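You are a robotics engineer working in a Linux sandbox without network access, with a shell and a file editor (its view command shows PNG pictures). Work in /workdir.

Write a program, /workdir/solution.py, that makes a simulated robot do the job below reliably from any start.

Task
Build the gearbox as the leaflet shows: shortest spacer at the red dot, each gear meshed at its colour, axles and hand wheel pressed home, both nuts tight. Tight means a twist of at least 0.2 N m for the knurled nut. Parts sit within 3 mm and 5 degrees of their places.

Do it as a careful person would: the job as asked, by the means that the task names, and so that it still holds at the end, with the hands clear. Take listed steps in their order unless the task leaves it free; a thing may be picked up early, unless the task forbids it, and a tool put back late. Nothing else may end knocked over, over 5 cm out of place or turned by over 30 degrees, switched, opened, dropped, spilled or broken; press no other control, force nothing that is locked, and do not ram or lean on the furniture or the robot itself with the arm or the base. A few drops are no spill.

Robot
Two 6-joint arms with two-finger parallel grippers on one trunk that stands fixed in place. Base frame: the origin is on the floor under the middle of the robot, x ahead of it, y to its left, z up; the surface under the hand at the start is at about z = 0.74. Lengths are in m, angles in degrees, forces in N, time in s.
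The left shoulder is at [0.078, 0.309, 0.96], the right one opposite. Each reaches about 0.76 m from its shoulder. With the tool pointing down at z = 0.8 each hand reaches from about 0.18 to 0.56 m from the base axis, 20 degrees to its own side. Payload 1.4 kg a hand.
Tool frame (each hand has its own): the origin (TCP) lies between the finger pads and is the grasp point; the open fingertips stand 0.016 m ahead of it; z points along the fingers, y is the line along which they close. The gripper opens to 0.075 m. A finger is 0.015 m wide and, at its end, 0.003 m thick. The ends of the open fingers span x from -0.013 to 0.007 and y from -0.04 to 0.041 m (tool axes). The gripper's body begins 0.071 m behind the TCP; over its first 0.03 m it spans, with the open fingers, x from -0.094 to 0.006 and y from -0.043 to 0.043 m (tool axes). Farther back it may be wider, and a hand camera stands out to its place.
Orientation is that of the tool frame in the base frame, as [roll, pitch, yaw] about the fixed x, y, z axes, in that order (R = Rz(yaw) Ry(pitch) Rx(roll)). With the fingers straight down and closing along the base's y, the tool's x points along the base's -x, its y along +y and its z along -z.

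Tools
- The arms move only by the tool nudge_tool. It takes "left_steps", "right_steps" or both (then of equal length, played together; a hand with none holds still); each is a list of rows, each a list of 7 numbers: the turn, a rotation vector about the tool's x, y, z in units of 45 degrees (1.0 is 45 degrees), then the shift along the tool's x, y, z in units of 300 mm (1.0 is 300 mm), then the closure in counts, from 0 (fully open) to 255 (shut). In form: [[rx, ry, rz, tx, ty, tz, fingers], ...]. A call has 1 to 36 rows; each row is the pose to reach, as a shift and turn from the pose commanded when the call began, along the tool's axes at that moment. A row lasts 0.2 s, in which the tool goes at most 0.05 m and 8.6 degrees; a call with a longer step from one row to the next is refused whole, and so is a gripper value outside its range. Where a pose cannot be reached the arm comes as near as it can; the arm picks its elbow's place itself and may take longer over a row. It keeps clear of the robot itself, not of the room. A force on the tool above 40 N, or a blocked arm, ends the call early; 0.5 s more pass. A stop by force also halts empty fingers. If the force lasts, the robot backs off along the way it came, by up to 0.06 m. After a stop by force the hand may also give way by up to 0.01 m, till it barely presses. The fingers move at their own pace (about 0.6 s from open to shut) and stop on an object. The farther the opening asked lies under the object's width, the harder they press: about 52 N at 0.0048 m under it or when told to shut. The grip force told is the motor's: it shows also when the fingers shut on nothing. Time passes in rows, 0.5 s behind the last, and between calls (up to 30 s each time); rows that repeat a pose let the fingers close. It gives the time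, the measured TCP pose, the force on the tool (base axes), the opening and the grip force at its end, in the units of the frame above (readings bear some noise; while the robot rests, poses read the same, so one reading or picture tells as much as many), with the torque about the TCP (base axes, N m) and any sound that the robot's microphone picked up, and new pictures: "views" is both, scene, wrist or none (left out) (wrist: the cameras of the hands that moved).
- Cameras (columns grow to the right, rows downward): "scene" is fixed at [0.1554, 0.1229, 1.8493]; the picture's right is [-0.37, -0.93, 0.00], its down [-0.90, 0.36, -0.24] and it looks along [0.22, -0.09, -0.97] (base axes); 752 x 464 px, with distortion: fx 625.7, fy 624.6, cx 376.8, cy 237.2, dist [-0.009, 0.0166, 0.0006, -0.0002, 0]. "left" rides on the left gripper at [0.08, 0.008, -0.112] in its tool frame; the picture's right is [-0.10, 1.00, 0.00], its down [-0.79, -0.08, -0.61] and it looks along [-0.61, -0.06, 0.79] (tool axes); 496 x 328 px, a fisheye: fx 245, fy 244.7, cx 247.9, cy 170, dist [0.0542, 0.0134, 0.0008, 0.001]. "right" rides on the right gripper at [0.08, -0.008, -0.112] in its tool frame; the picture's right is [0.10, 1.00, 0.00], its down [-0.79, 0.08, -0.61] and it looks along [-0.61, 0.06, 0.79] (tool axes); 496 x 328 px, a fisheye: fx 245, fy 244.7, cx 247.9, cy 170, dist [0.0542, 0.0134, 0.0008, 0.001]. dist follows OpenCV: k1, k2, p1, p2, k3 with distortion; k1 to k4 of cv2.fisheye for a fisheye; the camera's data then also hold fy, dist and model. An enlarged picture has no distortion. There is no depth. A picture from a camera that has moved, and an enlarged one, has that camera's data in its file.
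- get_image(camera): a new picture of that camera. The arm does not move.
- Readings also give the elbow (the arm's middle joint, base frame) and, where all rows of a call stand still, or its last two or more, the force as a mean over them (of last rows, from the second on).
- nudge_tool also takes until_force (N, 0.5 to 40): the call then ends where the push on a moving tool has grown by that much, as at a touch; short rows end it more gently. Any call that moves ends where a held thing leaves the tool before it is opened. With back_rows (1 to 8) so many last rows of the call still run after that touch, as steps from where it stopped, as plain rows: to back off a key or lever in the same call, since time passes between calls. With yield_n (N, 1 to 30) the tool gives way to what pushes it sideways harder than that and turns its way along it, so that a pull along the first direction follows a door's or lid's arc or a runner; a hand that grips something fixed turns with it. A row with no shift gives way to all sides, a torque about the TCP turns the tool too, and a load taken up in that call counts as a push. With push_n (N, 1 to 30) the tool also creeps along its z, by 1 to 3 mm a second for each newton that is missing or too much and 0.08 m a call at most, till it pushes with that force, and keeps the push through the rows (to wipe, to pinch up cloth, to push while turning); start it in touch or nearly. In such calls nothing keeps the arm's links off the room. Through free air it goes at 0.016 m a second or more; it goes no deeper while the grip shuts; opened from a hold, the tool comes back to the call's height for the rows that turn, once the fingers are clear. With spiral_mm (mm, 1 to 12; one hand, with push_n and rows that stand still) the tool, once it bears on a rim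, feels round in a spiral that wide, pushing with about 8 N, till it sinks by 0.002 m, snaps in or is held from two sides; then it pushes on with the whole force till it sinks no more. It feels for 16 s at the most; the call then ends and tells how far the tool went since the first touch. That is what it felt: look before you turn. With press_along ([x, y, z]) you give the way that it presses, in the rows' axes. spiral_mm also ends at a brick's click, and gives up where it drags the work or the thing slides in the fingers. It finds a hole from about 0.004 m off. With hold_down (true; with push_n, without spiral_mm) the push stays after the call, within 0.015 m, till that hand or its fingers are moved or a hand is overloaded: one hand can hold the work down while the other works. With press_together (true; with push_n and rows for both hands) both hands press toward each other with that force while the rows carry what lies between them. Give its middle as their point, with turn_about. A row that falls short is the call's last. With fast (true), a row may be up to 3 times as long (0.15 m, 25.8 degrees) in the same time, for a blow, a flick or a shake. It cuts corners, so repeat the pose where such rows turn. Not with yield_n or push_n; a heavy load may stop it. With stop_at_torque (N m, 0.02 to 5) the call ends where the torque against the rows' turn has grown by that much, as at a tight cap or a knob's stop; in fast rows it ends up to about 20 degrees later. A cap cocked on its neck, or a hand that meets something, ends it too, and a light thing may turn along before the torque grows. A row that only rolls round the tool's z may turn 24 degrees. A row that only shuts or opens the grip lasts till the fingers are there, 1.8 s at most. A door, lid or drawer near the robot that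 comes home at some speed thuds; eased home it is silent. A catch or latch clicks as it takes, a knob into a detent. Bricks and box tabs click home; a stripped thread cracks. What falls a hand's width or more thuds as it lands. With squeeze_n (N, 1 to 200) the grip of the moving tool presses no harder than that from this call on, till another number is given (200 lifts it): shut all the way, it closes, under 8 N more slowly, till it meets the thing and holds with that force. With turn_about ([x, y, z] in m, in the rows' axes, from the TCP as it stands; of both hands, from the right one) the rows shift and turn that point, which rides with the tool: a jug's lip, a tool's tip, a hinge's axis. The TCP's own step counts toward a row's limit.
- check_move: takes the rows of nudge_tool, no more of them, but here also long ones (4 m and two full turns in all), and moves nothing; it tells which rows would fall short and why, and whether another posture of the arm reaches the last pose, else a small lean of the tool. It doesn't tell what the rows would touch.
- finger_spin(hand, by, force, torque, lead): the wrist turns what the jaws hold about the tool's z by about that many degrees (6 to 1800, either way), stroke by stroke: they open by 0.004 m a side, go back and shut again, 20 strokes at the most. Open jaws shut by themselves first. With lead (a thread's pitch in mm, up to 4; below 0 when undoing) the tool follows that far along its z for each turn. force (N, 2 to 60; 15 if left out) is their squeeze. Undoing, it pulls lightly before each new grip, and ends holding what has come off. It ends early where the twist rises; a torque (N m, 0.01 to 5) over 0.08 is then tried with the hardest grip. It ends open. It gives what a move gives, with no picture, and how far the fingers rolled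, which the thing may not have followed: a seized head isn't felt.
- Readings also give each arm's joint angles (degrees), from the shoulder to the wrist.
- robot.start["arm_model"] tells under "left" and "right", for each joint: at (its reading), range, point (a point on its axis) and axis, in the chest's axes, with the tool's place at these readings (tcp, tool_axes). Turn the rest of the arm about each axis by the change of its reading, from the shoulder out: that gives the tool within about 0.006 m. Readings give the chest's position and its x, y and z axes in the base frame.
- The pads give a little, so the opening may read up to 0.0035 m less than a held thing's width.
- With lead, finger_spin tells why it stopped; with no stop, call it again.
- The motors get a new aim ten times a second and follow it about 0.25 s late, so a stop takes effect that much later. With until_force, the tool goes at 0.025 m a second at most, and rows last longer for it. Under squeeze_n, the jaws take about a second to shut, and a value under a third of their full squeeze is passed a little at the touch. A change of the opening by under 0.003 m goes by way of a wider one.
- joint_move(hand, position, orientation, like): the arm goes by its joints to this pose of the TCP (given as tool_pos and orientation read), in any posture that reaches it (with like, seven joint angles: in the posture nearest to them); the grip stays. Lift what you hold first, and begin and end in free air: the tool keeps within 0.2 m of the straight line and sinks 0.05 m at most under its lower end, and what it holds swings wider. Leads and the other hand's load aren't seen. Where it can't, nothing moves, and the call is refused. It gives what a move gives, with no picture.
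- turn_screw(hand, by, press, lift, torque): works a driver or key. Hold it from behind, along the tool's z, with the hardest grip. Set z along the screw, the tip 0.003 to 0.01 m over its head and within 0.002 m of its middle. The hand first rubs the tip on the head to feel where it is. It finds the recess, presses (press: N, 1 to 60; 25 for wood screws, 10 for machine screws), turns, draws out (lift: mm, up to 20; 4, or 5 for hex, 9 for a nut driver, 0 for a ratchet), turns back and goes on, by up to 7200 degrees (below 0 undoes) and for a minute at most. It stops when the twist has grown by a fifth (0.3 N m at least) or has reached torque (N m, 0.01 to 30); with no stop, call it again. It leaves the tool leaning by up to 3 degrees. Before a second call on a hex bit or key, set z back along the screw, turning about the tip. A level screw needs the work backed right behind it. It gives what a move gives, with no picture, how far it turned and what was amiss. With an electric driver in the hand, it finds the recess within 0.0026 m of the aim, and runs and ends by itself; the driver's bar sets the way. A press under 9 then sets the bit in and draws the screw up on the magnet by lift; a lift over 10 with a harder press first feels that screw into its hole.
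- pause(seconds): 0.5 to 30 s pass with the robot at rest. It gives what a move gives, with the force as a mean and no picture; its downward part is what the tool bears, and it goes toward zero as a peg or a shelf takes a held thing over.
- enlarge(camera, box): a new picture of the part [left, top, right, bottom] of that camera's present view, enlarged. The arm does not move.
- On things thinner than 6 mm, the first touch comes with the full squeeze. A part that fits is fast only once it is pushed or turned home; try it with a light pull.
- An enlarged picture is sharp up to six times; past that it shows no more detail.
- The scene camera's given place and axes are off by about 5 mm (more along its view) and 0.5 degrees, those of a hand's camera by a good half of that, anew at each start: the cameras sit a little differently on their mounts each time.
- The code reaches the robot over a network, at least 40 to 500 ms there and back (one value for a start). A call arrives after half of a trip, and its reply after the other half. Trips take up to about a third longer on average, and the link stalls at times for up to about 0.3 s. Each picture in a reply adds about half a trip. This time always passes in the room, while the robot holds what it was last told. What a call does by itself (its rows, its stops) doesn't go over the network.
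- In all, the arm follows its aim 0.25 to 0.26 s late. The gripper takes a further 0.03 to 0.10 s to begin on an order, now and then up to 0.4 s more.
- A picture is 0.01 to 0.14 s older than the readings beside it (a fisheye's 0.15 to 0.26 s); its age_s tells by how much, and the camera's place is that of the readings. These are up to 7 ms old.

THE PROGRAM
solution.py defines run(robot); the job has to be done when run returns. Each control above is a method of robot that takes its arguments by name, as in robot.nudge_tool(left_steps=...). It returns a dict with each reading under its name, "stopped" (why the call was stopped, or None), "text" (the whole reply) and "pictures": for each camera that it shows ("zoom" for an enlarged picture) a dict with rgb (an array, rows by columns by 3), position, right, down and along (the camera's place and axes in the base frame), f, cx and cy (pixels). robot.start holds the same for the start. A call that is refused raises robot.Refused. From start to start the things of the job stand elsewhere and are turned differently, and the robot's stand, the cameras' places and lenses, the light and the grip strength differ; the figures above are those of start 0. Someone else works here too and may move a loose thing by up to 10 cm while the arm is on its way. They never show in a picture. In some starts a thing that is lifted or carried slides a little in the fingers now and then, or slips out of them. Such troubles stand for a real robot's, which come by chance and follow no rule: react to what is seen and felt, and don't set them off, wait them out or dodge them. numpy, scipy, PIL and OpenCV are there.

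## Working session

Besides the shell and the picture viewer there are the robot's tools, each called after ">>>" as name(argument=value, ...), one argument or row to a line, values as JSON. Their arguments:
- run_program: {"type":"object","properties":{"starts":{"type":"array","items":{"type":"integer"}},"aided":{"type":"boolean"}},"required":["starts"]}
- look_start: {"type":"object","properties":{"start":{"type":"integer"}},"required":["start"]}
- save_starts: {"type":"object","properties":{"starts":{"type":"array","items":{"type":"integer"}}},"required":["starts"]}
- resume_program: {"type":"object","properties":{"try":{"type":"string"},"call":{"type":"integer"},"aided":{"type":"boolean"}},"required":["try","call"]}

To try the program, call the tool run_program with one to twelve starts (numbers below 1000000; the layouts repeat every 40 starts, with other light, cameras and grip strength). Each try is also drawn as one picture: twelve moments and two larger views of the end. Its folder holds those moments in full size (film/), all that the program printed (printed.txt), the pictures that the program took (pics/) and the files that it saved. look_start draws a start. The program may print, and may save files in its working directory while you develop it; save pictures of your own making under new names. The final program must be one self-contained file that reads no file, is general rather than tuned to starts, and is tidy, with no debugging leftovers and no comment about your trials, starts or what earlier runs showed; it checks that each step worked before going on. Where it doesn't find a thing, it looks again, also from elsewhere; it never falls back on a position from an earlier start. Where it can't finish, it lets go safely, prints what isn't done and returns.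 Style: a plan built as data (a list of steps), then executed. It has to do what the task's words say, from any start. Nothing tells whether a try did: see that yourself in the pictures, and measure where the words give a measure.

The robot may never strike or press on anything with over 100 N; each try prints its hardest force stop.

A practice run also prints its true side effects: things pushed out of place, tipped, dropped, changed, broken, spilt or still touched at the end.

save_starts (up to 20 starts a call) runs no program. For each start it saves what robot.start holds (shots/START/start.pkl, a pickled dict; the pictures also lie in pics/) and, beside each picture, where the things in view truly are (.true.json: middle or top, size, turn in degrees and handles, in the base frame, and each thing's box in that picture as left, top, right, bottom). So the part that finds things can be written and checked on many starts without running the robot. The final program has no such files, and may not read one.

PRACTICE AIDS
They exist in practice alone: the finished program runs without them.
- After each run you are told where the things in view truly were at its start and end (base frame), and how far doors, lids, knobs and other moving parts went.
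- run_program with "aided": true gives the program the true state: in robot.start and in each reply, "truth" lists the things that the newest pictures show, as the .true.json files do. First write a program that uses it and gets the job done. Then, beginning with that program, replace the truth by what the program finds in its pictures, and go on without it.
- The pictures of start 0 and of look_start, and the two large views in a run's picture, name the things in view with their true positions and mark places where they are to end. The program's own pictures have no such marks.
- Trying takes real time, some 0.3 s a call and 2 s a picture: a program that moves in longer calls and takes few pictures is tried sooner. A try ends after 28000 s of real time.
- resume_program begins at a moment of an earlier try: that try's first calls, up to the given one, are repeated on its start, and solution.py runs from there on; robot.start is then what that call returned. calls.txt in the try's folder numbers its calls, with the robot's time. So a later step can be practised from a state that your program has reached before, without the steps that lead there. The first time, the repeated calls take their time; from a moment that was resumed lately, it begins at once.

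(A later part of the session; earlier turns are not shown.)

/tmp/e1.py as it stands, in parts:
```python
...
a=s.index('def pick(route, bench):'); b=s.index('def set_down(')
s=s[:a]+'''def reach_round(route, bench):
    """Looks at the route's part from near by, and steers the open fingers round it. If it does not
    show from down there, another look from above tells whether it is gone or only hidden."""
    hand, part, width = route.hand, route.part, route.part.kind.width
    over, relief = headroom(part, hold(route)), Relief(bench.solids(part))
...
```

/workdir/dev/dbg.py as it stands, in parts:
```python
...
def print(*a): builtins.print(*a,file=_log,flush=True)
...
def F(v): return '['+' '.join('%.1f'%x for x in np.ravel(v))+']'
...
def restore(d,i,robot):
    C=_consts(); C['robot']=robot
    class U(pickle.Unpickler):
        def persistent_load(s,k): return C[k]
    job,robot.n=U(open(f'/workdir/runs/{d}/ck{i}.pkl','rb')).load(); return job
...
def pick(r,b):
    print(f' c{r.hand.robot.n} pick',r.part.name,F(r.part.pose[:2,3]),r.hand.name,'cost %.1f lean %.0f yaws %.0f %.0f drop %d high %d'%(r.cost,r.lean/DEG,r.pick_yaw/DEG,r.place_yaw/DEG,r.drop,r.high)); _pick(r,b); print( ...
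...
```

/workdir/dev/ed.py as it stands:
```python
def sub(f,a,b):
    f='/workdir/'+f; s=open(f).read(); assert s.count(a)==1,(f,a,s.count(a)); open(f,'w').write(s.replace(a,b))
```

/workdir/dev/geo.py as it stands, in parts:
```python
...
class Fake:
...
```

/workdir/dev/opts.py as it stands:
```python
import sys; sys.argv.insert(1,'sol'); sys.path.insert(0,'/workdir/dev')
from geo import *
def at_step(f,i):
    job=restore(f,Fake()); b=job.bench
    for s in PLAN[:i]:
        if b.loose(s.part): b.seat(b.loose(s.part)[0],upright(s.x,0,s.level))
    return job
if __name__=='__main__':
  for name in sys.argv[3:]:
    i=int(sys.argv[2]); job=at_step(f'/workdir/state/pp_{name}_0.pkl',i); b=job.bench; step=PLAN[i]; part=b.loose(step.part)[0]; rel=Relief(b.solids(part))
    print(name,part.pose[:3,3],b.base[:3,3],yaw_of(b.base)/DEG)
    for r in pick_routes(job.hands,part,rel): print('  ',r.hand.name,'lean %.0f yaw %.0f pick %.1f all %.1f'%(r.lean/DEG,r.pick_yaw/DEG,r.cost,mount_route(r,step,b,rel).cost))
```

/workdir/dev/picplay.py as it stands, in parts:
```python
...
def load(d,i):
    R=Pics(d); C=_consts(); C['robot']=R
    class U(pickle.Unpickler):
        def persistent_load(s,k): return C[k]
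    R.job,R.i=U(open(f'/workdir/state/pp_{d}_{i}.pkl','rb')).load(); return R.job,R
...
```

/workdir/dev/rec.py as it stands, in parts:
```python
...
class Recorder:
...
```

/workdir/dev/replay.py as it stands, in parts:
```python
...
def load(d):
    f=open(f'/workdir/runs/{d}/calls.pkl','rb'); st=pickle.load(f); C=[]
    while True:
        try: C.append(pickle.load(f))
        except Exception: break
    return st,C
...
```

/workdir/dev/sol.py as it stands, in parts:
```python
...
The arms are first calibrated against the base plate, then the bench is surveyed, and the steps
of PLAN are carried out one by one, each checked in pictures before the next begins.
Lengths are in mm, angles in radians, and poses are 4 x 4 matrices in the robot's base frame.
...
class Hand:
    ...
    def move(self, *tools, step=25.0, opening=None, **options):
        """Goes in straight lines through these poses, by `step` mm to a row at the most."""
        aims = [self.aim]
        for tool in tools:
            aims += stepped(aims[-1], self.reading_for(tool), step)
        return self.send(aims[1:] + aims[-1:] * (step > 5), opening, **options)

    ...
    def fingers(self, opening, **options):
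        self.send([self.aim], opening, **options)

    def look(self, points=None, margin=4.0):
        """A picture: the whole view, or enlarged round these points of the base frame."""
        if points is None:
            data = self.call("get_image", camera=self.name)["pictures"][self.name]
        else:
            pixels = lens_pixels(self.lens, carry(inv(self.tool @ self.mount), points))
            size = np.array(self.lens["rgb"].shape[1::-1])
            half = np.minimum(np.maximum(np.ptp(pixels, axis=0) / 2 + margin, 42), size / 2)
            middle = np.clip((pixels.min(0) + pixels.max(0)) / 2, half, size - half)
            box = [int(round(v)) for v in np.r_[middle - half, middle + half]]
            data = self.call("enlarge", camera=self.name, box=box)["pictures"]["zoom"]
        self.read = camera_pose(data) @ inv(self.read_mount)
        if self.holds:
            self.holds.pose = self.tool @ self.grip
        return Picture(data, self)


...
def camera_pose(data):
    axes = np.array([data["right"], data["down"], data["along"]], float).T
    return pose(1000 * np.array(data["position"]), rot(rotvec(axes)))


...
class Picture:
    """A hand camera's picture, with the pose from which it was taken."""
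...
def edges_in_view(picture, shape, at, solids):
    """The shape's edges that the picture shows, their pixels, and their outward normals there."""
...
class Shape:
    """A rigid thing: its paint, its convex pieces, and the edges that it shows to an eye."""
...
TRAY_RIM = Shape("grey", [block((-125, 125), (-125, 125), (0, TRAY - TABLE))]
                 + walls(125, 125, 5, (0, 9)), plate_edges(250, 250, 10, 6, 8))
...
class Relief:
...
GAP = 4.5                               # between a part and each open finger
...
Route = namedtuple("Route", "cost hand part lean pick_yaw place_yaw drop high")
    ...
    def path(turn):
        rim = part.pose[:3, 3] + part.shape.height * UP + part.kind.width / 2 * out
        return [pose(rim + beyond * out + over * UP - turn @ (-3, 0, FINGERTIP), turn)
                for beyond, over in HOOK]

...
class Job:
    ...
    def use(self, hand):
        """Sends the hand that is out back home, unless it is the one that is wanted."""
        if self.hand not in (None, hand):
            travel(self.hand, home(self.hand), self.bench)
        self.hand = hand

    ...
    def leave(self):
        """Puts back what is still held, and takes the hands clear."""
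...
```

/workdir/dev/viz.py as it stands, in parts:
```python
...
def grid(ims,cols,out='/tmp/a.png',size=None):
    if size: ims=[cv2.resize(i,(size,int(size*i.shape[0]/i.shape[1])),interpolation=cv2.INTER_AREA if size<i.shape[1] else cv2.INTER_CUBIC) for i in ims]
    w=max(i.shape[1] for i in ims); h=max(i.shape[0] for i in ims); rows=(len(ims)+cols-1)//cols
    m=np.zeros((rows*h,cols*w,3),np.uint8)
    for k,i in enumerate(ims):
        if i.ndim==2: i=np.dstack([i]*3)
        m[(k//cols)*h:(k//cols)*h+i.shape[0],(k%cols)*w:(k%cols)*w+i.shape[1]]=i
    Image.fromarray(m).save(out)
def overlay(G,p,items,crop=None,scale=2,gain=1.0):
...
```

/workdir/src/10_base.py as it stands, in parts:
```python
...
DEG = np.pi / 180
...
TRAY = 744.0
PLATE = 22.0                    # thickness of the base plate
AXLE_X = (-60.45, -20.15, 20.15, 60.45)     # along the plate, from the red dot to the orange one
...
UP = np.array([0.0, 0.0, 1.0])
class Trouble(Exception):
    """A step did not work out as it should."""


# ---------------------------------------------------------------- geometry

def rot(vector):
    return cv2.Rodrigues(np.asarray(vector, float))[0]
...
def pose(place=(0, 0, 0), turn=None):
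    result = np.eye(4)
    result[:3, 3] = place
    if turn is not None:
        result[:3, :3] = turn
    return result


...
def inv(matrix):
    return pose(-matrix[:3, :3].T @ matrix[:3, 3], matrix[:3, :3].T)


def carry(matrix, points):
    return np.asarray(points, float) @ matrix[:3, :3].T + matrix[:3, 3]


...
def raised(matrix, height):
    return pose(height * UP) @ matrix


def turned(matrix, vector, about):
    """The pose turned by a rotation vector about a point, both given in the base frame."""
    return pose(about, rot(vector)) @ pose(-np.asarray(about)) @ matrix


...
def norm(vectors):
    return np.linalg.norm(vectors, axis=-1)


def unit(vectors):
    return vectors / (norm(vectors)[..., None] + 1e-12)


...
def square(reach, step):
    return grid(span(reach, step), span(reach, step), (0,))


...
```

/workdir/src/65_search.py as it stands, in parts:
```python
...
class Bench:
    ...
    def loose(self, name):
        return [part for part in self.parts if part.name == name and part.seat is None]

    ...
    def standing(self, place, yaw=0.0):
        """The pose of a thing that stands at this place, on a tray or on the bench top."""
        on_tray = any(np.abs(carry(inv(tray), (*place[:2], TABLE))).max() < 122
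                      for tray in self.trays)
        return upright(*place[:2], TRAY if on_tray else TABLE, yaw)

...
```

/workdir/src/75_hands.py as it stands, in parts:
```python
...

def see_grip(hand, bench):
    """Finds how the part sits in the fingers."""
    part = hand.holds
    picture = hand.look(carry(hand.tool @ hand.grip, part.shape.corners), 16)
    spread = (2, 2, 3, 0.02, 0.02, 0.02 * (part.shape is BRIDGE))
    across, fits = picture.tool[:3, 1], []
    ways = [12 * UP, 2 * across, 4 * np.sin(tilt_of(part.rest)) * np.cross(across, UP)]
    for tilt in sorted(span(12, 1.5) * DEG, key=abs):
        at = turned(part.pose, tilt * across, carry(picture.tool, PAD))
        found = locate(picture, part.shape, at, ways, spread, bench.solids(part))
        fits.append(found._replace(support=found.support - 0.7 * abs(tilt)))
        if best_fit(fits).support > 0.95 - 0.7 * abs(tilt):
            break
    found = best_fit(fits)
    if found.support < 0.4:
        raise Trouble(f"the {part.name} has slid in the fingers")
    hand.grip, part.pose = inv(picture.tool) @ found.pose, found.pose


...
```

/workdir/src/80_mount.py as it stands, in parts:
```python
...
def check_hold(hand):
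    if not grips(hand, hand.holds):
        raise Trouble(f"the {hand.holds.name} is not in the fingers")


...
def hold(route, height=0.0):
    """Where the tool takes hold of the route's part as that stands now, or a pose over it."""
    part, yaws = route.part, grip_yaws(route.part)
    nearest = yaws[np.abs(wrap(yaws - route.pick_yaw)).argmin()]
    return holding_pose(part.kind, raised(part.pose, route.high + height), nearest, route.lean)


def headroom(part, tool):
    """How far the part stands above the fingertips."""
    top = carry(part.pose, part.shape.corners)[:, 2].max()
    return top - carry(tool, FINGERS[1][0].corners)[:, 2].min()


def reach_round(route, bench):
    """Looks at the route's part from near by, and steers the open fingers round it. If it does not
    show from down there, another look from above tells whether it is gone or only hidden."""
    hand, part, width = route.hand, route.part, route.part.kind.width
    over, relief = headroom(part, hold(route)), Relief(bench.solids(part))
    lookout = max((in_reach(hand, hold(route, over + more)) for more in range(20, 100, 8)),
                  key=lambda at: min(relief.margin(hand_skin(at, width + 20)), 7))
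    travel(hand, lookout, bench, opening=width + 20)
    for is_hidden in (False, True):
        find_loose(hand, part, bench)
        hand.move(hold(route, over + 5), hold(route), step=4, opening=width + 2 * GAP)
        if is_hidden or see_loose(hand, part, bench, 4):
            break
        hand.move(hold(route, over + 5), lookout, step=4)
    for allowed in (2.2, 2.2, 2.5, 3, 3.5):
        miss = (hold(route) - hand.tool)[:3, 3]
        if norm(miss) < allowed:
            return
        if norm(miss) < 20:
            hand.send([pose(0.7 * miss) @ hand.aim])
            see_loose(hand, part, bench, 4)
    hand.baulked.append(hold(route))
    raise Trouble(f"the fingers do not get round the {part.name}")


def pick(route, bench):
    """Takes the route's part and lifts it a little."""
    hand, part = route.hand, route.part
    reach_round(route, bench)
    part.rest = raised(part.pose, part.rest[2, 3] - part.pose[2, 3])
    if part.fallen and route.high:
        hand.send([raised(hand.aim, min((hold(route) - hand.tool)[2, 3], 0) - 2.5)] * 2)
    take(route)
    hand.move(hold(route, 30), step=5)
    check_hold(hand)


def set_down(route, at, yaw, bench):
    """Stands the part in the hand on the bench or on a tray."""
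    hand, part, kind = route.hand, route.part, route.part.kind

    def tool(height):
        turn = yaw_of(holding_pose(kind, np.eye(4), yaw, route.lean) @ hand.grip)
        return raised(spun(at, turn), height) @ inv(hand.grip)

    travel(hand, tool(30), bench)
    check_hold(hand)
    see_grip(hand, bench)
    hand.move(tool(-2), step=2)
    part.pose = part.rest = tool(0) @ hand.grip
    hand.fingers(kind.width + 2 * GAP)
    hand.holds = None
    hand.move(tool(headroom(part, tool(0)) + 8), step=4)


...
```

```bash
cd /workdir && d=$(ls -d runs/044* | head -1); cut -c1-200 $d/log.txt; python3 - $d <<'E'
import sys,glob; sys.path.insert(0,'/workdir/dev')
import viz,numpy as np
from PIL import Image
viz.grid([np.array(Image.open(f)) for f in sorted(glob.glob(sys.argv[1]+'/j*.jpg'))],5,size=250)
E
```

```text
   v0 see_loose 24 mm spacer 0.67 [0.4 0.9 2.0] [0.1 -0.1 -0.0]
   v1 see_loose 24 mm spacer 0.88 [0.2 -0.5 2.7] [0.1 0.0 0.0]
   v2 see_loose 24 mm spacer 0.86 [-0.1 -0.1 2.5] [0.1 0.1 0.0]
   v3 see_loose 24 mm spacer 0.86 [-0.0 -0.0 2.2] [0.0 -0.0 -0.0]
CK J 108
 c110 held F [0.6 2.6 9.9] M [-0.01, 0.12, -0.01] w 12.9 T[473, 458, 745, 769, 0, -45.0] T[547, 415, 744, 832, 0, -89.0]
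rock -15 room 29
None
 c113 rock -15 F [3.1 2.2 6.8] M [0.07, 0.94, -0.03] w 14.7 T[465, 456, 744, 770, 5, -45.0] T[541, 413, 744, 832, 0, -89.0]
 c117 lift after -15 F [5.5 2.4 -4.1] M [0.0, -0.24, -0.04] w 12.9 T[478, 458, 748, 772, 2, -46.0] T[553, 414, 746, 834, 1, -90.0]
rock 15 room -19
None
 c121 rock 15 F [-0.5 -0.1 -1.4] M [-0.26, -0.32, -0.08] w 13.1 T[494, 460, 750, 776, 7, -47.0] T[570, 414, 746, 834, 6, -92.0]
 c125 lift after 15 F [3.2 0.8 -4.4] M [-0.14, 0.15, 0.01] w 13.1 T[467, 452, 749, 773, 2, -45.0] T[542, 408, 747, 835, 1, -89.0]
rock -25 room 29
None
 c129 rock -25 F [-1.9 0.3 14.6] M [0.15, 0.88, 0.05] w 16.8 T[467, 453, 744, 770, 7, -45.0] T[543, 409, 744, 832, 0, -90.0]
 c133 lift after -25 F [1.9 0.8 -3.1] M [-0.17, -0.32, -0.02] w 12.9 T[480, 455, 745, 771, 5, -47.0] T[554, 410, 745, 833, 0, -91.0]
rock 25 room -28
  c135 SHORT left [480.7 451.4 771.9] ['<module>', 'run', 'rock', 'move'] left hand out of reach, approached as far as the arm can: row 7 (row 7: joint 4 at its end (1 is at the shoulder); short by 0.
None
 c137 rock 25 F [3.3 2.3 2.5] M [-0.3, -0.88, -0.09] w 13.8 T[491, 458, 745, 770, 3, -48.0] T[564, 411, 744, 832, 2, -93.0] left hand out of reach, approached as far as the arm can: row 7 (row 7: join
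  c138 SHORT left [489.1 455.0 775.8] ['<module>', 'run', 'rock', 'move'] left hand out of reach, approached as far as the arm can: row 1 (row 1: joint 4 at its end (1 is at the shoulder); short by 0.
 c141 lift after 25 F [3.4 -1.3 3.3] M [0.06, 0.01, 0.14] w 12.9 T[459, 453, 745, 771, 4, -47.0] T[532, 407, 745, 833, 0, -91.0]
rock -35 room 29
None
 c145 rock -35 F [-5.4 0.8 18.6] M [0.04, 0.75, 0.1] w 17.7 T[458, 453, 744, 770, 6, -47.0] T[533, 407, 744, 832, 0, -91.0]
 c149 lift after -35 F [-0.9 -1.6 0.2] M [-0.15, -0.2, -0.05] w 13.6 T[464, 452, 744, 770, 4, -48.0] T[537, 406, 744, 832, 0, -92.0]
rock 35 room -28
  c151 SHORT left [469.7 451.6 773.6] ['<module>', 'run', 'rock', 'move'] left hand out of reach, approached as far as the arm can: row 6 (row 6: joint 4 at its end (1 is at the shoulder); short by 0.
None
 c153 rock 35 F [6.3 3.7 10.2] M [-0.23, -0.33, -0.18] w 14.7 T[471, 454, 744, 769, 3, -49.0] T[542, 406, 744, 832, 0, -93.0] left hand out of reach, approached as far as the arm can: row 6 (row 6: jo
  c154 SHORT left [473.3 452.5 776.2] ['<module>', 'run', 'rock', 'move'] left hand out of reach, approached as far as the arm can: row 1 (row 1: joint 4 at its end (1 is at the shoulder); short by 0.
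 c157 lift after 35 F [-2.0 -2.9 5.6] M [-0.09, 0.13, 0.16] w 13.1 T[470, 454, 744, 769, 3, -49.0] T[541, 406, 744, 832, 0, -93.0]
```

```bash
cd /workdir && export OMP_NUM_THREADS=1; python3 - <<'E'
import sys; sys.path.insert(0,'/workdir/dev')
from ed import sub
sub('src/10_base.py','''    """A step did not work out as it should."""
''','''    """A step did not work out as it should."""


class Impasse(Exception):
    """The job cannot go on without force."""
''')
sub('src/75_hands.py','''def see_grip(hand, bench):''','''def lifts_tray(hand, bench):
    """Whether the part in the hand was taken from the rim of a tray that has come up with it."""
    part = hand.holds
    foot = part.rest[:3, 3]
    tray = min(bench.trays, key=lambda at: norm(at[:3, 3] - foot))
    if abs(np.abs(carry(inv(tray), foot)).max() - TRAY_HALF) > part.kind.width / 2:
        return False
    picture, solids = hand.look(), bench.solids(*TRAY_RIM.solids)
    lift, inward = part.pose[2, 3] - foot[2], unit(tray[:3, 3] - foot)
    tipped = raised(turned(tray, lift / (2 * TRAY_HALF) * np.cross(UP, inward), foot), lift)
    resting, hanging = (shift_scores([picture], TRAY_RIM, at, square(6, 2), 3, solids).max()
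                        for at in (tray, tipped))
    return hanging > resting + 0.1


def see_grip(hand, bench):''')
sub('src/10_base.py','''PLATE = 22.0 ''','''TRAY_HALF = 123.0               # from a tray's middle to its rim
PLATE = 22.0 ''')
sub('src/65_search.py','.max() < 122','.max() < TRAY_HALF')
sub('src/80_mount.py','''    hand.move(hold(route, 30), step=5)
    check_hold(hand)
''','''    hand.move(hold(route, 30), step=5)
    check_hold(hand)
    if lifts_tray(hand, bench):
        release(hand, hold(route))
        raise Impasse(f"the {part.name} is wedged on the rim of its tray")
''')
sub('src/80_mount.py','''    hand.move(tool(-2), step=2)
    part.pose = part.rest = tool(0) @ hand.grip
    hand.fingers(kind.width + 2 * GAP)
    hand.holds = None
    hand.move(tool(headroom(part, tool(0)) + 8), step=4)
''','''    release(hand, tool(0))
''')
sub('src/80_mount.py','''def reach_round(route, bench):''','''def release(hand, tool):
    """Lowers the tool to this pose, lets its part go there, and lifts the fingers clear."""
    part = hand.holds
    hand.move(raised(tool, -2), step=2)
    part.pose = part.rest = tool @ hand.grip
    hand.fingers(part.kind.width + 2 * GAP)
    hand.holds = None
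    hand.move(raised(tool, headroom(part, tool) + 8), step=4)


def reach_round(route, bench):''')
sub('src/80_mount.py','release(hand, hold(route))','release(hand, part.rest @ inv(hand.grip))')
E
cat > dev/x_jam3.py <<'E'
_ss=shift_scores
def shift_scores(p,shape,*a):
    r=_ss(p,shape,*a)
    if shape is TRAY_RIM: print('TRAY score',r.max(),F(a[0][:3,3]))
    return r
def run(robot):
    robot=Recorder(robot)
    try:
        job=restore('043_start79',0,robot); b=job.bench; hand=job.hands[0]; part=b.loose('24 mm spacer')[0]; job.use(hand)
        for yaw in (0,50,-80):
            job.route=route=Route(0,hand,part,5*DEG,yaw*DEG,0,0,0)
            try: pick(route,b); print('NOT NOTICED'); release(hand,part.rest@inv(hand.grip))
            except Impasse as e: print(e)
        job.leave()
    except Exception: print(traceback.format_exc())
E
python3 dev/build.py rec.py dbg.py x_jam3.py; python3 dev/build.py; awk 'length>100' src/*.py; python3 dev/unused.py
```

```text
unused local set_down ['part']
unused local all_edges ['eye']
no doc: ['run', 'note', 'all_edges', 'rated', 'mount', 'screw', 'carry_out', 'fit_near']
```

>>> resume_program(
  try="043_start79",
  call=99,
  aided=true,
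)

```text
start 79: the program ran to its end; ended at 236 s after 31 calls; force stops 0; side effects: none; picture: runs/045_start79/film.png
truly, at the start (base frame, m): gearbox base middle [0.436, 0.058, 0.792], turned -88.0 degrees; shortest spacer middle [0.522, 0.285, 0.75], turned 101.0 degrees; red gearbox gear middle [0.366, -0.264, 0.755], turned -79.0 degrees; short spacer middle [0.473, 0.459, 0.757], turned -45.0 degrees; blue gearbox gear middle [0.452, -0.35, 0.755], turned -85.0 degrees; long spacer middle [0.52, 0.247, 0.762], turned -142.0 degrees; green gearbox gear middle [0.329, -0.07, 0.751], turned -166.0 degrees; longest spacer middle [0.432, 0.339, 0.768], turned -162.0 degrees; orange gearbox gear middle [0.444, -0.265, 0.761], turned -85.0 degrees; gearbox pillar middle [0.611, -0.285, 0.771], turned -62.0 degrees; gearbox pillar middle [0.653, -0.396, 0.771], turned -34.0 degrees; gearbox bridge middle [0.393, 0.336, 0.759], turned -90.0 degrees; steel axle middle [0.548, 0.416, 0.788], turned -90.0 degrees; steel axle middle [0.548, 0.361, 0.788], turned -90.0 degrees; steel axle middle [0.548, 0.306, 0.788], turned -90.0 degrees; steel axle middle [0.548, 0.251, 0.788], turned -90.0 degrees
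truly, at the end (base frame, m): gearbox base middle [0.436, 0.058, 0.792], turned -88.0 degrees; shortest spacer middle [0.511, 0.282, 0.75], turned 97.0 degrees; red gearbox gear middle [0.366, -0.264, 0.755], turned -79.0 degrees; short spacer middle [0.474, 0.459, 0.757], turned -49.0 degrees; blue gearbox gear middle [0.452, -0.35, 0.755], turned -85.0 degrees; long spacer middle [0.507, 0.244, 0.762], turned -146.0 degrees; green gearbox gear middle [0.329, -0.07, 0.751], turned -166.0 degrees; longest spacer middle [0.425, 0.342, 0.768], turned -166.0 degrees; orange gearbox gear middle [0.444, -0.265, 0.761], turned -85.0 degrees; gearbox pillar middle [0.611, -0.285, 0.771], turned -62.0 degrees; gearbox pillar middle [0.653, -0.396, 0.771], turned -34.0 degrees; gearbox bridge middle [0.386, 0.341, 0.759], turned -94.0 degrees; steel axle middle [0.546, 0.411, 0.788], turned -94.0 degrees; steel axle middle [0.542, 0.356, 0.788], turned -94.0 degrees; steel axle middle [0.539, 0.301, 0.788], turned -94.0 degrees; steel axle middle [0.535, 0.246, 0.788], turned -94.0 degrees
```

```bash
cd /workdir && d=$(ls -d runs/045* | head -1); cut -c1-200 $d/log.txt
```

```text
 c99 pick 24 mm spacer [470.5 462.5] left cost 0.0 lean 5 yaws 0 0 drop 0 high 0
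   v0 see_loose 24 mm spacer 0.76 [1.5 -1.2 1.6] [0.1 -0.0 -0.0]
   v1 see_loose 24 mm spacer 0.83 [0.3 0.8 3.3] [-0.0 -0.0 -0.0]
TRAY score 0.999975740907731 [460.8 339.5 740.0]
TRAY score 0.9999999999999998 [460.9 340.4 754.9]
  width 12.9
NOT NOTICED
 c109 pick 24 mm spacer [472.3 462.0] left cost 0.0 lean 5 yaws 50 0 drop 0 high 0
   v2 see_loose 24 mm spacer 0.68 [-0.5 4.4 2.1] [0.0 -0.1 -0.0]
   v3 see_loose 24 mm spacer 0.80 [-0.1 0.1 2.7] [0.1 -0.0 0.0]
TRAY score 0.0 [460.8 339.5 740.0]
TRAY score 0.0 [460.9 340.2 752.5]
  width 12.6
NOT NOTICED
 c119 pick 24 mm spacer [471.6 466.5] left cost 0.0 lean 5 yaws -80 0 drop 0 high 0
   v4 see_loose 24 mm spacer 0.73 [-1.2 -4.5 2.8] [-0.0 -0.2 -0.0]
   v5 see_loose 24 mm spacer 0.80 [0.3 0.2 3.7] [-0.0 -0.2 -0.0]
TRAY score 0.3511553982167904 [460.8 339.5 740.0]
TRAY score 0.26686994118021257 [460.9 340.4 755.2]
  width 12.4
NOT NOTICED
```

```bash
cd /workdir && export OMP_NUM_THREADS=1; cat > dev/t_tray.py <<'E'
import sys; sys.path.insert(0,'/workdir/dev')
from opts import *
np.set_printoptions(precision=2)
job=restore('/workdir/runs/043_start79/ck0.pkl',Fake()); b=job.bench; h=job.hands[0]; part=b.loose('24 mm spacer')[0]
def pics(d,lo=0):
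    f=open(f'/workdir/runs/{d}/calls.pkl','rb'); pickle.load(f); i=0
    while True:
        try: n,k,r=pickle.load(f); i+=1
        except EOFError: return
        if n=='get_image' and k['camera']=='left' and i>lo:
            d=r['pictures']['left']; h.read=camera_pose(d)@inv(h.read_mount); h.width=12.7; yield Picture(d,h)
S=Shape('grey',TRAY_RIM.solids[:1],TRAY_RIM.fixed_edges); ims=[]
for p in list(pics('045_start79'))+[next(pics('043_start79',100)),next(pics('044_start79'))]:
    tray=b.trays[0]; foot=part.rest[:3,3]; inward=unit(tray[:3,3]-foot); solids=b.solids(*TRAY_RIM.solids)
    ats=[raised(turned(tray,lift/250*np.cross(UP,inward),foot),lift) for lift in (0,10,20,30)]
    print(np.array([shift_scores([p],S,at,square(4,1),2,solids).max() for at in ats]),len(edges_in_view(p,S,tray,solids)[1]),len(edges_in_view(p,TRAY_RIM,tray,solids)[1]))
    ims.append(viz.overlay(vars(sol),p,[(S,ats[0],solids),(S,ats[2],solids)],None,1,1.4))
viz.grid(ims,3,size=430)
E
python3 dev/t_tray.py
```

```text
[0.36 0.14 0.09 0.3 ] 20 20Traceback (most recent call last):
  File "/workdir/dev/t_tray.py", line 17, in <module>
    ims.append(viz.overlay(vars(sol),p,[(S,ats[0],solids),(S,ats[2],solids)],None,1,1.4))
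               ^^^
NameError: name 'viz' is not defined
```

View /tmp/a.png

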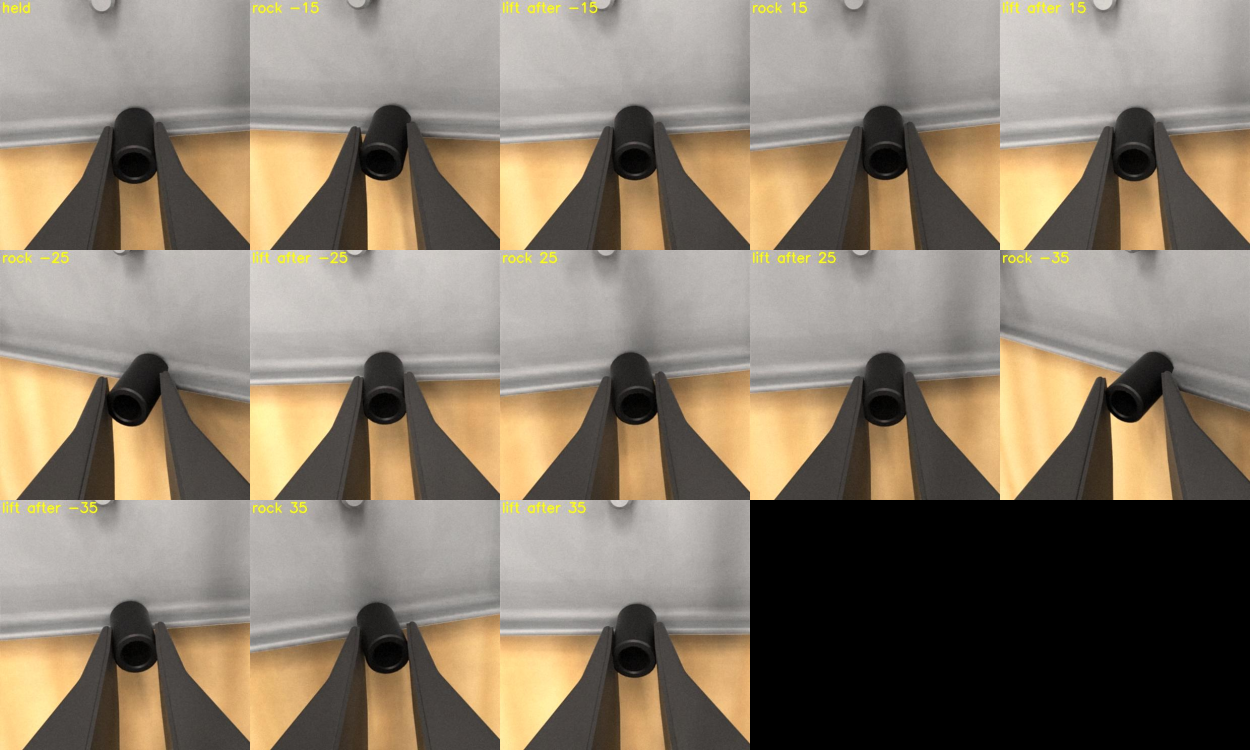

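```bash
cd /workdir && ls && wc -l src/*.py && cat src/75_hands.py
```

```text
dev
locate.pkl
log.txt
mont.py
pics
runs
shots
solution.py
src
start0
state
   192 src/10_base.py
   261 src/20_arm.py
   268 src/30_vision.py
   183 src/40_shapes.py
    72 src/45_parts.py
    79 src/50_calib.py
   154 src/60_bench.py
   215 src/65_search.py
   293 src/70_room.py
   188 src/75_hands.py
   163 src/77_stray.py
   310 src/80_mount.py
    89 src/85_screw.py
   234 src/90_job.py
  2701 total
# ---------------------------------------------------------------- measuring from near by

LEVEL = np.eye(3)[:2]
BASE_SPREAD = np.array([5, 5, 1, 0.3 * DEG, 0.3 * DEG, 3 * DEG])
# Where a hand may go for a look: aside, ahead and up.
VIEW_SHIFTS = grid(span(130, 10), (25, 0, -25, -50, -80, -110, -140, -170, -200), (0, 20, 40))


def both_ways(shape, at):
    """The pose, and for the bridge, whose outline is alike at both ends, also its reverse."""
    return [at, at @ upright(0, 0, 0, np.pi)] if shape is BRIDGE else [at]


def refine(pictures, shape, at, start, spread, solids, rounds=((1.2, 0.8), (0.5, 0.35, 0.35))):
    """Fits ever more finely; a gear's teeth are found anew for each round."""
    for reaches in rounds:
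        if isinstance(shape, Gear):
            start = shape.phased(pictures[0], start, solids)
            at = at @ upright(0, 0, 0, yaw_of(inv(at) @ start))
        found = fit(pictures, shape, at, spread, reaches, solids, start, trust=0.2)
        start = found.pose
    return found


def locate(picture, shape, at, ways, spread, solids):
    """Fits a shape that may lie off this pose by as much as each of the vectors, either way."""
    step = max(0.5, norm(ways).max() / 25)
    shifts = grid(*[span(reach, step) for reach in norm(ways)]) @ unit(np.array(ways))
    slack = 3 if isinstance(shape, Gear) else step + 0.1
    scores = shift_scores([picture], shape, at, shifts, slack, solids) \
        - 0.005 * norm(shifts / spread[:3]) ** 2
    fits = []
    for good_enough in [0.88] * 2 + [0.6] * 6:
        shift = shifts[scores.argmax()]
        scores[norm(shifts - shift) < 2] = -1
        fits.append(refine([picture], shape, at, pose(shift) @ at, spread, solids))
        if best_fit(fits).support > good_enough:
            break
    return best_fit(fits)


def base_slack(eye, edges, outward, place):
    """How far the base plate could lie off at a place, unnoticed in these points of its edges."""
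    across = unit(np.cross(edges - eye, np.cross(outward, UP))) / norm(edges - eye)[:, None]
    rates = 500 * np.hstack([across, np.cross(edges - place, across)])
    return np.sqrt(np.trace(np.linalg.inv(rates.T @ rates + np.diag(BASE_SPREAD ** -2))[:2, :2]))


def viewpoint(hand, tool, points, bench):
    """A pose near this one from which the points and enough of the base plate's edges show."""
    solids, load = bench.solids(hand.holds, *BASE.solids), hand.holds and hand.holds.shape.solids
    margin = clearance(hand, Relief(bench.solids(hand.holds)), hand.width)
    edges = carry(bench.base, BASE.fixed_edges.points)
    outward = BASE.fixed_edges.outward @ bench.base[:3, :3].T
    ways, sights = np.array([tool[:3, 1], np.cross(tool[:3, 1], UP), UP]), np.r_[edges, points]
    least, best = np.inf, tool
    for shift in sorted(VIEW_SHIFTS, key=norm):
        place = pose(shift @ ways) @ tool
        cost = norm(shift / (200, 200, 150)) ** 2 + 2 * hand.dislike(place)
        if cost > least or hand.room(place) < 2 * DEG:
            continue
        camera = place @ hand.mount
        pixels = lens_pixels(hand.lens, carry(inv(camera), sights))
        own = [(place @ hand.grip, solid) for solid in load or ()] + hand_solids(place, hand.width)
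        seen = ((pixels > (60, 25)) & (pixels < (436, 300))).all(1) \
            & ~hidden(camera[:3, 3], sights, solids + own)
        edge_seen, point_seen = np.split(seen, [len(edges)])
        slack = base_slack(camera[:3, 3], edges[edge_seen], outward[edge_seen], points.mean(0))
        cost += max(slack - 0.4, 0) + 2 * (1 - point_seen.mean())
        if cost < least and margin(place) >= min(margin(tool), 7):
            least, best = cost, place
    return best


def see_base(hand, bench):
    """Finds the base plate within some millimetres of where it was seen last."""
    picture, solids = hand.look(carry(bench.base, BASE_FACE)), bench.solids(*BASE.solids)
    level = upright(*bench.base[:2, 3], TABLE + PLATE, yaw_of(bench.base))

    def fit_from(start):
        return best_fit(fit([picture], shape, level, BASE_SPREAD, (4, 2.5, 1.5, 0.8, 0.5), solids,
                            start) for shape in BASE_LOOKS)
    found, shifts = fit_from(level), square(15, 1.5)
    if found.support < 0.8:
        starts = [best_shift([picture], BASE, level @ upright(0, 0, 0, yaw), shifts, 2, solids)[0]
                  for yaw in span(4.5, 1.5) * DEG]
        found = best_fit([found] + [each for each in map(fit_from, starts) if each.support > 0.85])
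    if found.support < 0.5:
        hand.baulked.append(hand.tool)
        raise Trouble("the base plate is not to be seen where it was")
    bench.move_base(found.pose)


def follow_base(hand, bench):
    """Corrects the base plate's place by what little shows of it, after a short move of the arm."""
    picture, solids = hand.look(carry(bench.base, BASE_FACE)), bench.solids(*BASE.solids)
    found = best_fit(fit([picture], shape, bench.base, (1.2, 1.2, 0.5) + (0.1 * DEG,) * 3,
                         (2.5, 1.5, 0.8, 0.5), solids) for shape in BASE_LOOKS)
    if found.support > 0.7:
        bench.move_base(found.pose)


def see_loose(hand, part, bench, reach):
    """Tells whether a loose part shows within `reach` of where it was, and notes its pose."""
    picture = hand.look(carry(part.pose, part.shape.corners), 6 + 1.5 * reach)
    at, tilt = raised(part.pose, part.rest[2, 3] - part.pose[2, 3]), 0.02 if part.fallen else 0.004
    spread = np.r_[norm(at[:3, :3].T * (reach, reach, 1)), tilt, tilt, 0.1 * (part.shape is BRIDGE)]
    found = best_fit(locate(picture, part.shape, start, np.diag([reach, reach, 2]), spread,
                            bench.solids(part)) for start in both_ways(part.shape, at))
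    if found.support > 0.4:
        part.pose = found.pose
    return found.support > 0.4


def find_loose(hand, part, bench):
    if not see_loose(hand, part, bench, 14):
        raise Trouble(f"the {part.name} is not where it was")


def lifts_tray(hand, bench):
    """Whether the part in the hand was taken from the rim of a tray that has come up with it."""
    part = hand.holds
    foot = part.rest[:3, 3]
    tray = min(bench.trays, key=lambda at: norm(at[:3, 3] - foot))
    if abs(np.abs(carry(inv(tray), foot)).max() - TRAY_HALF) > part.kind.width / 2:
        return False
    picture, solids = hand.look(), bench.solids(*TRAY_RIM.solids)
    lift, inward = part.pose[2, 3] - foot[2], unit(tray[:3, 3] - foot)
    tipped = raised(turned(tray, lift / (2 * TRAY_HALF) * np.cross(UP, inward), foot), lift)
    resting, hanging = (shift_scores([picture], TRAY_RIM, at, square(6, 2), 3, solids).max()
                        for at in (tray, tipped))
    return hanging > resting + 0.1


def see_grip(hand, bench):
    """Finds how the part sits in the fingers."""
    part = hand.holds
    picture = hand.look(carry(hand.tool @ hand.grip, part.shape.corners), 16)
    spread = (2, 2, 3, 0.02, 0.02, 0.02 * (part.shape is BRIDGE))
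    across, fits = picture.tool[:3, 1], []
    ways = [12 * UP, 2 * across, 4 * np.sin(tilt_of(part.rest)) * np.cross(across, UP)]
    for tilt in sorted(span(12, 1.5) * DEG, key=abs):
        at = turned(part.pose, tilt * across, carry(picture.tool, PAD))
        found = locate(picture, part.shape, at, ways, spread, bench.solids(part))
        fits.append(found._replace(support=found.support - 0.7 * abs(tilt)))
        if best_fit(fits).support > 0.95 - 0.7 * abs(tilt):
            break
    found = best_fit(fits)
    if found.support < 0.4:
        raise Trouble(f"the {part.name} has slid in the fingers")
    hand.grip, part.pose = inv(picture.tool) @ found.pose, found.pose


def see_rod_top(hand, rod, part, bench):
    """How far the rod in which a mounted part ends stands off its place, as far as that shows."""
    top = rod.height * UP
    at = part.pose @ pose(part.shape.height * UP - top)
    picture = hand.look(carry(at, top + square(rod.radius, rod.radius)))
    found = locate(picture, rod, at, 3 * LEVEL, (1.5, 1.5, 0.4, 0.01, 0.01, 0), bench.solids(part))
    return (carry(found.pose, top) - carry(at, top)) * (1, 1, 0) * (found.support > 0.55)


def see_seated(hand, step, bench):
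    """Finds how high over its seat a mounted part stands, and how it is turned."""
    part, fits = bench.mounted(step), []
    top = part.shape.corners[::3] * (0.6, 0.6, 0) + (part.shape.height + 1) * UP
    for turn in np.array([0, 30, -60]) * DEG:
        near = raised(turned(hand.tool, turn * UP, hand.tool[:3, 3]), 25 * (turn > 0))
        near = in_reach(hand, near)
        if turn and hand.room(near) <= 0:
            continue
        hand.move(viewpoint(hand, near, carry(part.pose, top), bench))
        see_base(hand, bench)
        picture = hand.look(carry(part.pose, part.shape.corners), 20)
        fits.append(locate(picture, part.shape, part.pose, [14 * UP, 2 * picture.tool[:3, 1]],
                           (1, 1, 9, 0.015, 0.015, 0), bench.solids(part)))
        if fits[-1].support > 0.55:
            break
    found, mean = best_fit(fits), np.mean([each.support for each in fits])
    if found.support < 0.55 and mean < 0.4:
        if mean < 0.33:
            part.seat, part.fallen = None, True
        raise Trouble(f"the {part.name} is not to be seen at its seat")
    seat = inv(bench.base) @ found.pose
    bench.seat(part, upright(step.x, 0, seat[2, 3], yaw_of(seat)))
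    return seat[2, 3] - step.level
```

```bash
cd /workdir && cat dev/t_tray.py && cat dev/x_jam3.py && cat dev/x_full.py && ls runs | tail -20
```

```text
import sys; sys.path.insert(0,'/workdir/dev')
from opts import *
np.set_printoptions(precision=2)
job=restore('/workdir/runs/043_start79/ck0.pkl',Fake()); b=job.bench; h=job.hands[0]; part=b.loose('24 mm spacer')[0]
def pics(d,lo=0):
    f=open(f'/workdir/runs/{d}/calls.pkl','rb'); pickle.load(f); i=0
    while True:
        try: n,k,r=pickle.load(f); i+=1
        except EOFError: return
        if n=='get_image' and k['camera']=='left' and i>lo:
            d=r['pictures']['left']; h.read=camera_pose(d)@inv(h.read_mount); h.width=12.7; yield Picture(d,h)
S=Shape('grey',TRAY_RIM.solids[:1],TRAY_RIM.fixed_edges); ims=[]
for p in list(pics('045_start79'))+[next(pics('043_start79',100)),next(pics('044_start79'))]:
    tray=b.trays[0]; foot=part.rest[:3,3]; inward=unit(tray[:3,3]-foot); solids=b.solids(*TRAY_RIM.solids)
    ats=[raised(turned(tray,lift/250*np.cross(UP,inward),foot),lift) for lift in (0,10,20,30)]
    print(np.array([shift_scores([p],S,at,square(4,1),2,solids).max() for at in ats]),len(edges_in_view(p,S,tray,solids)[1]),len(edges_in_view(p,TRAY_RIM,tray,solids)[1]))
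    ims.append(viz.overlay(vars(sol),p,[(S,ats[0],solids),(S,ats[2],solids)],None,1,1.4))
viz.grid(ims,3,size=430)
_ss=shift_scores
def shift_scores(p,shape,*a):
    r=_ss(p,shape,*a)
    if shape is TRAY_RIM: print('TRAY score',r.max(),F(a[0][:3,3]))
    return r
def run(robot):
    robot=Recorder(robot)
    try:
        job=restore('043_start79',0,robot); b=job.bench; hand=job.hands[0]; part=b.loose('24 mm spacer')[0]; job.use(hand)
        for yaw in (0,50,-80):
            job.route=route=Route(0,hand,part,5*DEG,yaw*DEG,0,0,0)
            try: pick(route,b); print('NOT NOTICED'); release(hand,part.rest@inv(hand.grip))
            except Impasse as e: print(e)
        job.leave()
    except Exception: print(traceback.format_exc())
_run=run
def run(robot):
    robot=Recorder(robot)
    try: _run(robot)
    except Exception: print(traceback.format_exc())
    robot.get_image(camera='scene'); print('END',robot.n,round(time.time()-_t0))
037_start71
038_start253
038_start260
038_start262
038_start263
038_start32
038_start33
038_start34
038_start35
038_start36
038_start37
038_start38
038_start39
043_start73
043_start76
043_start77
043_start78
043_start79
044_start79
045_start79
```

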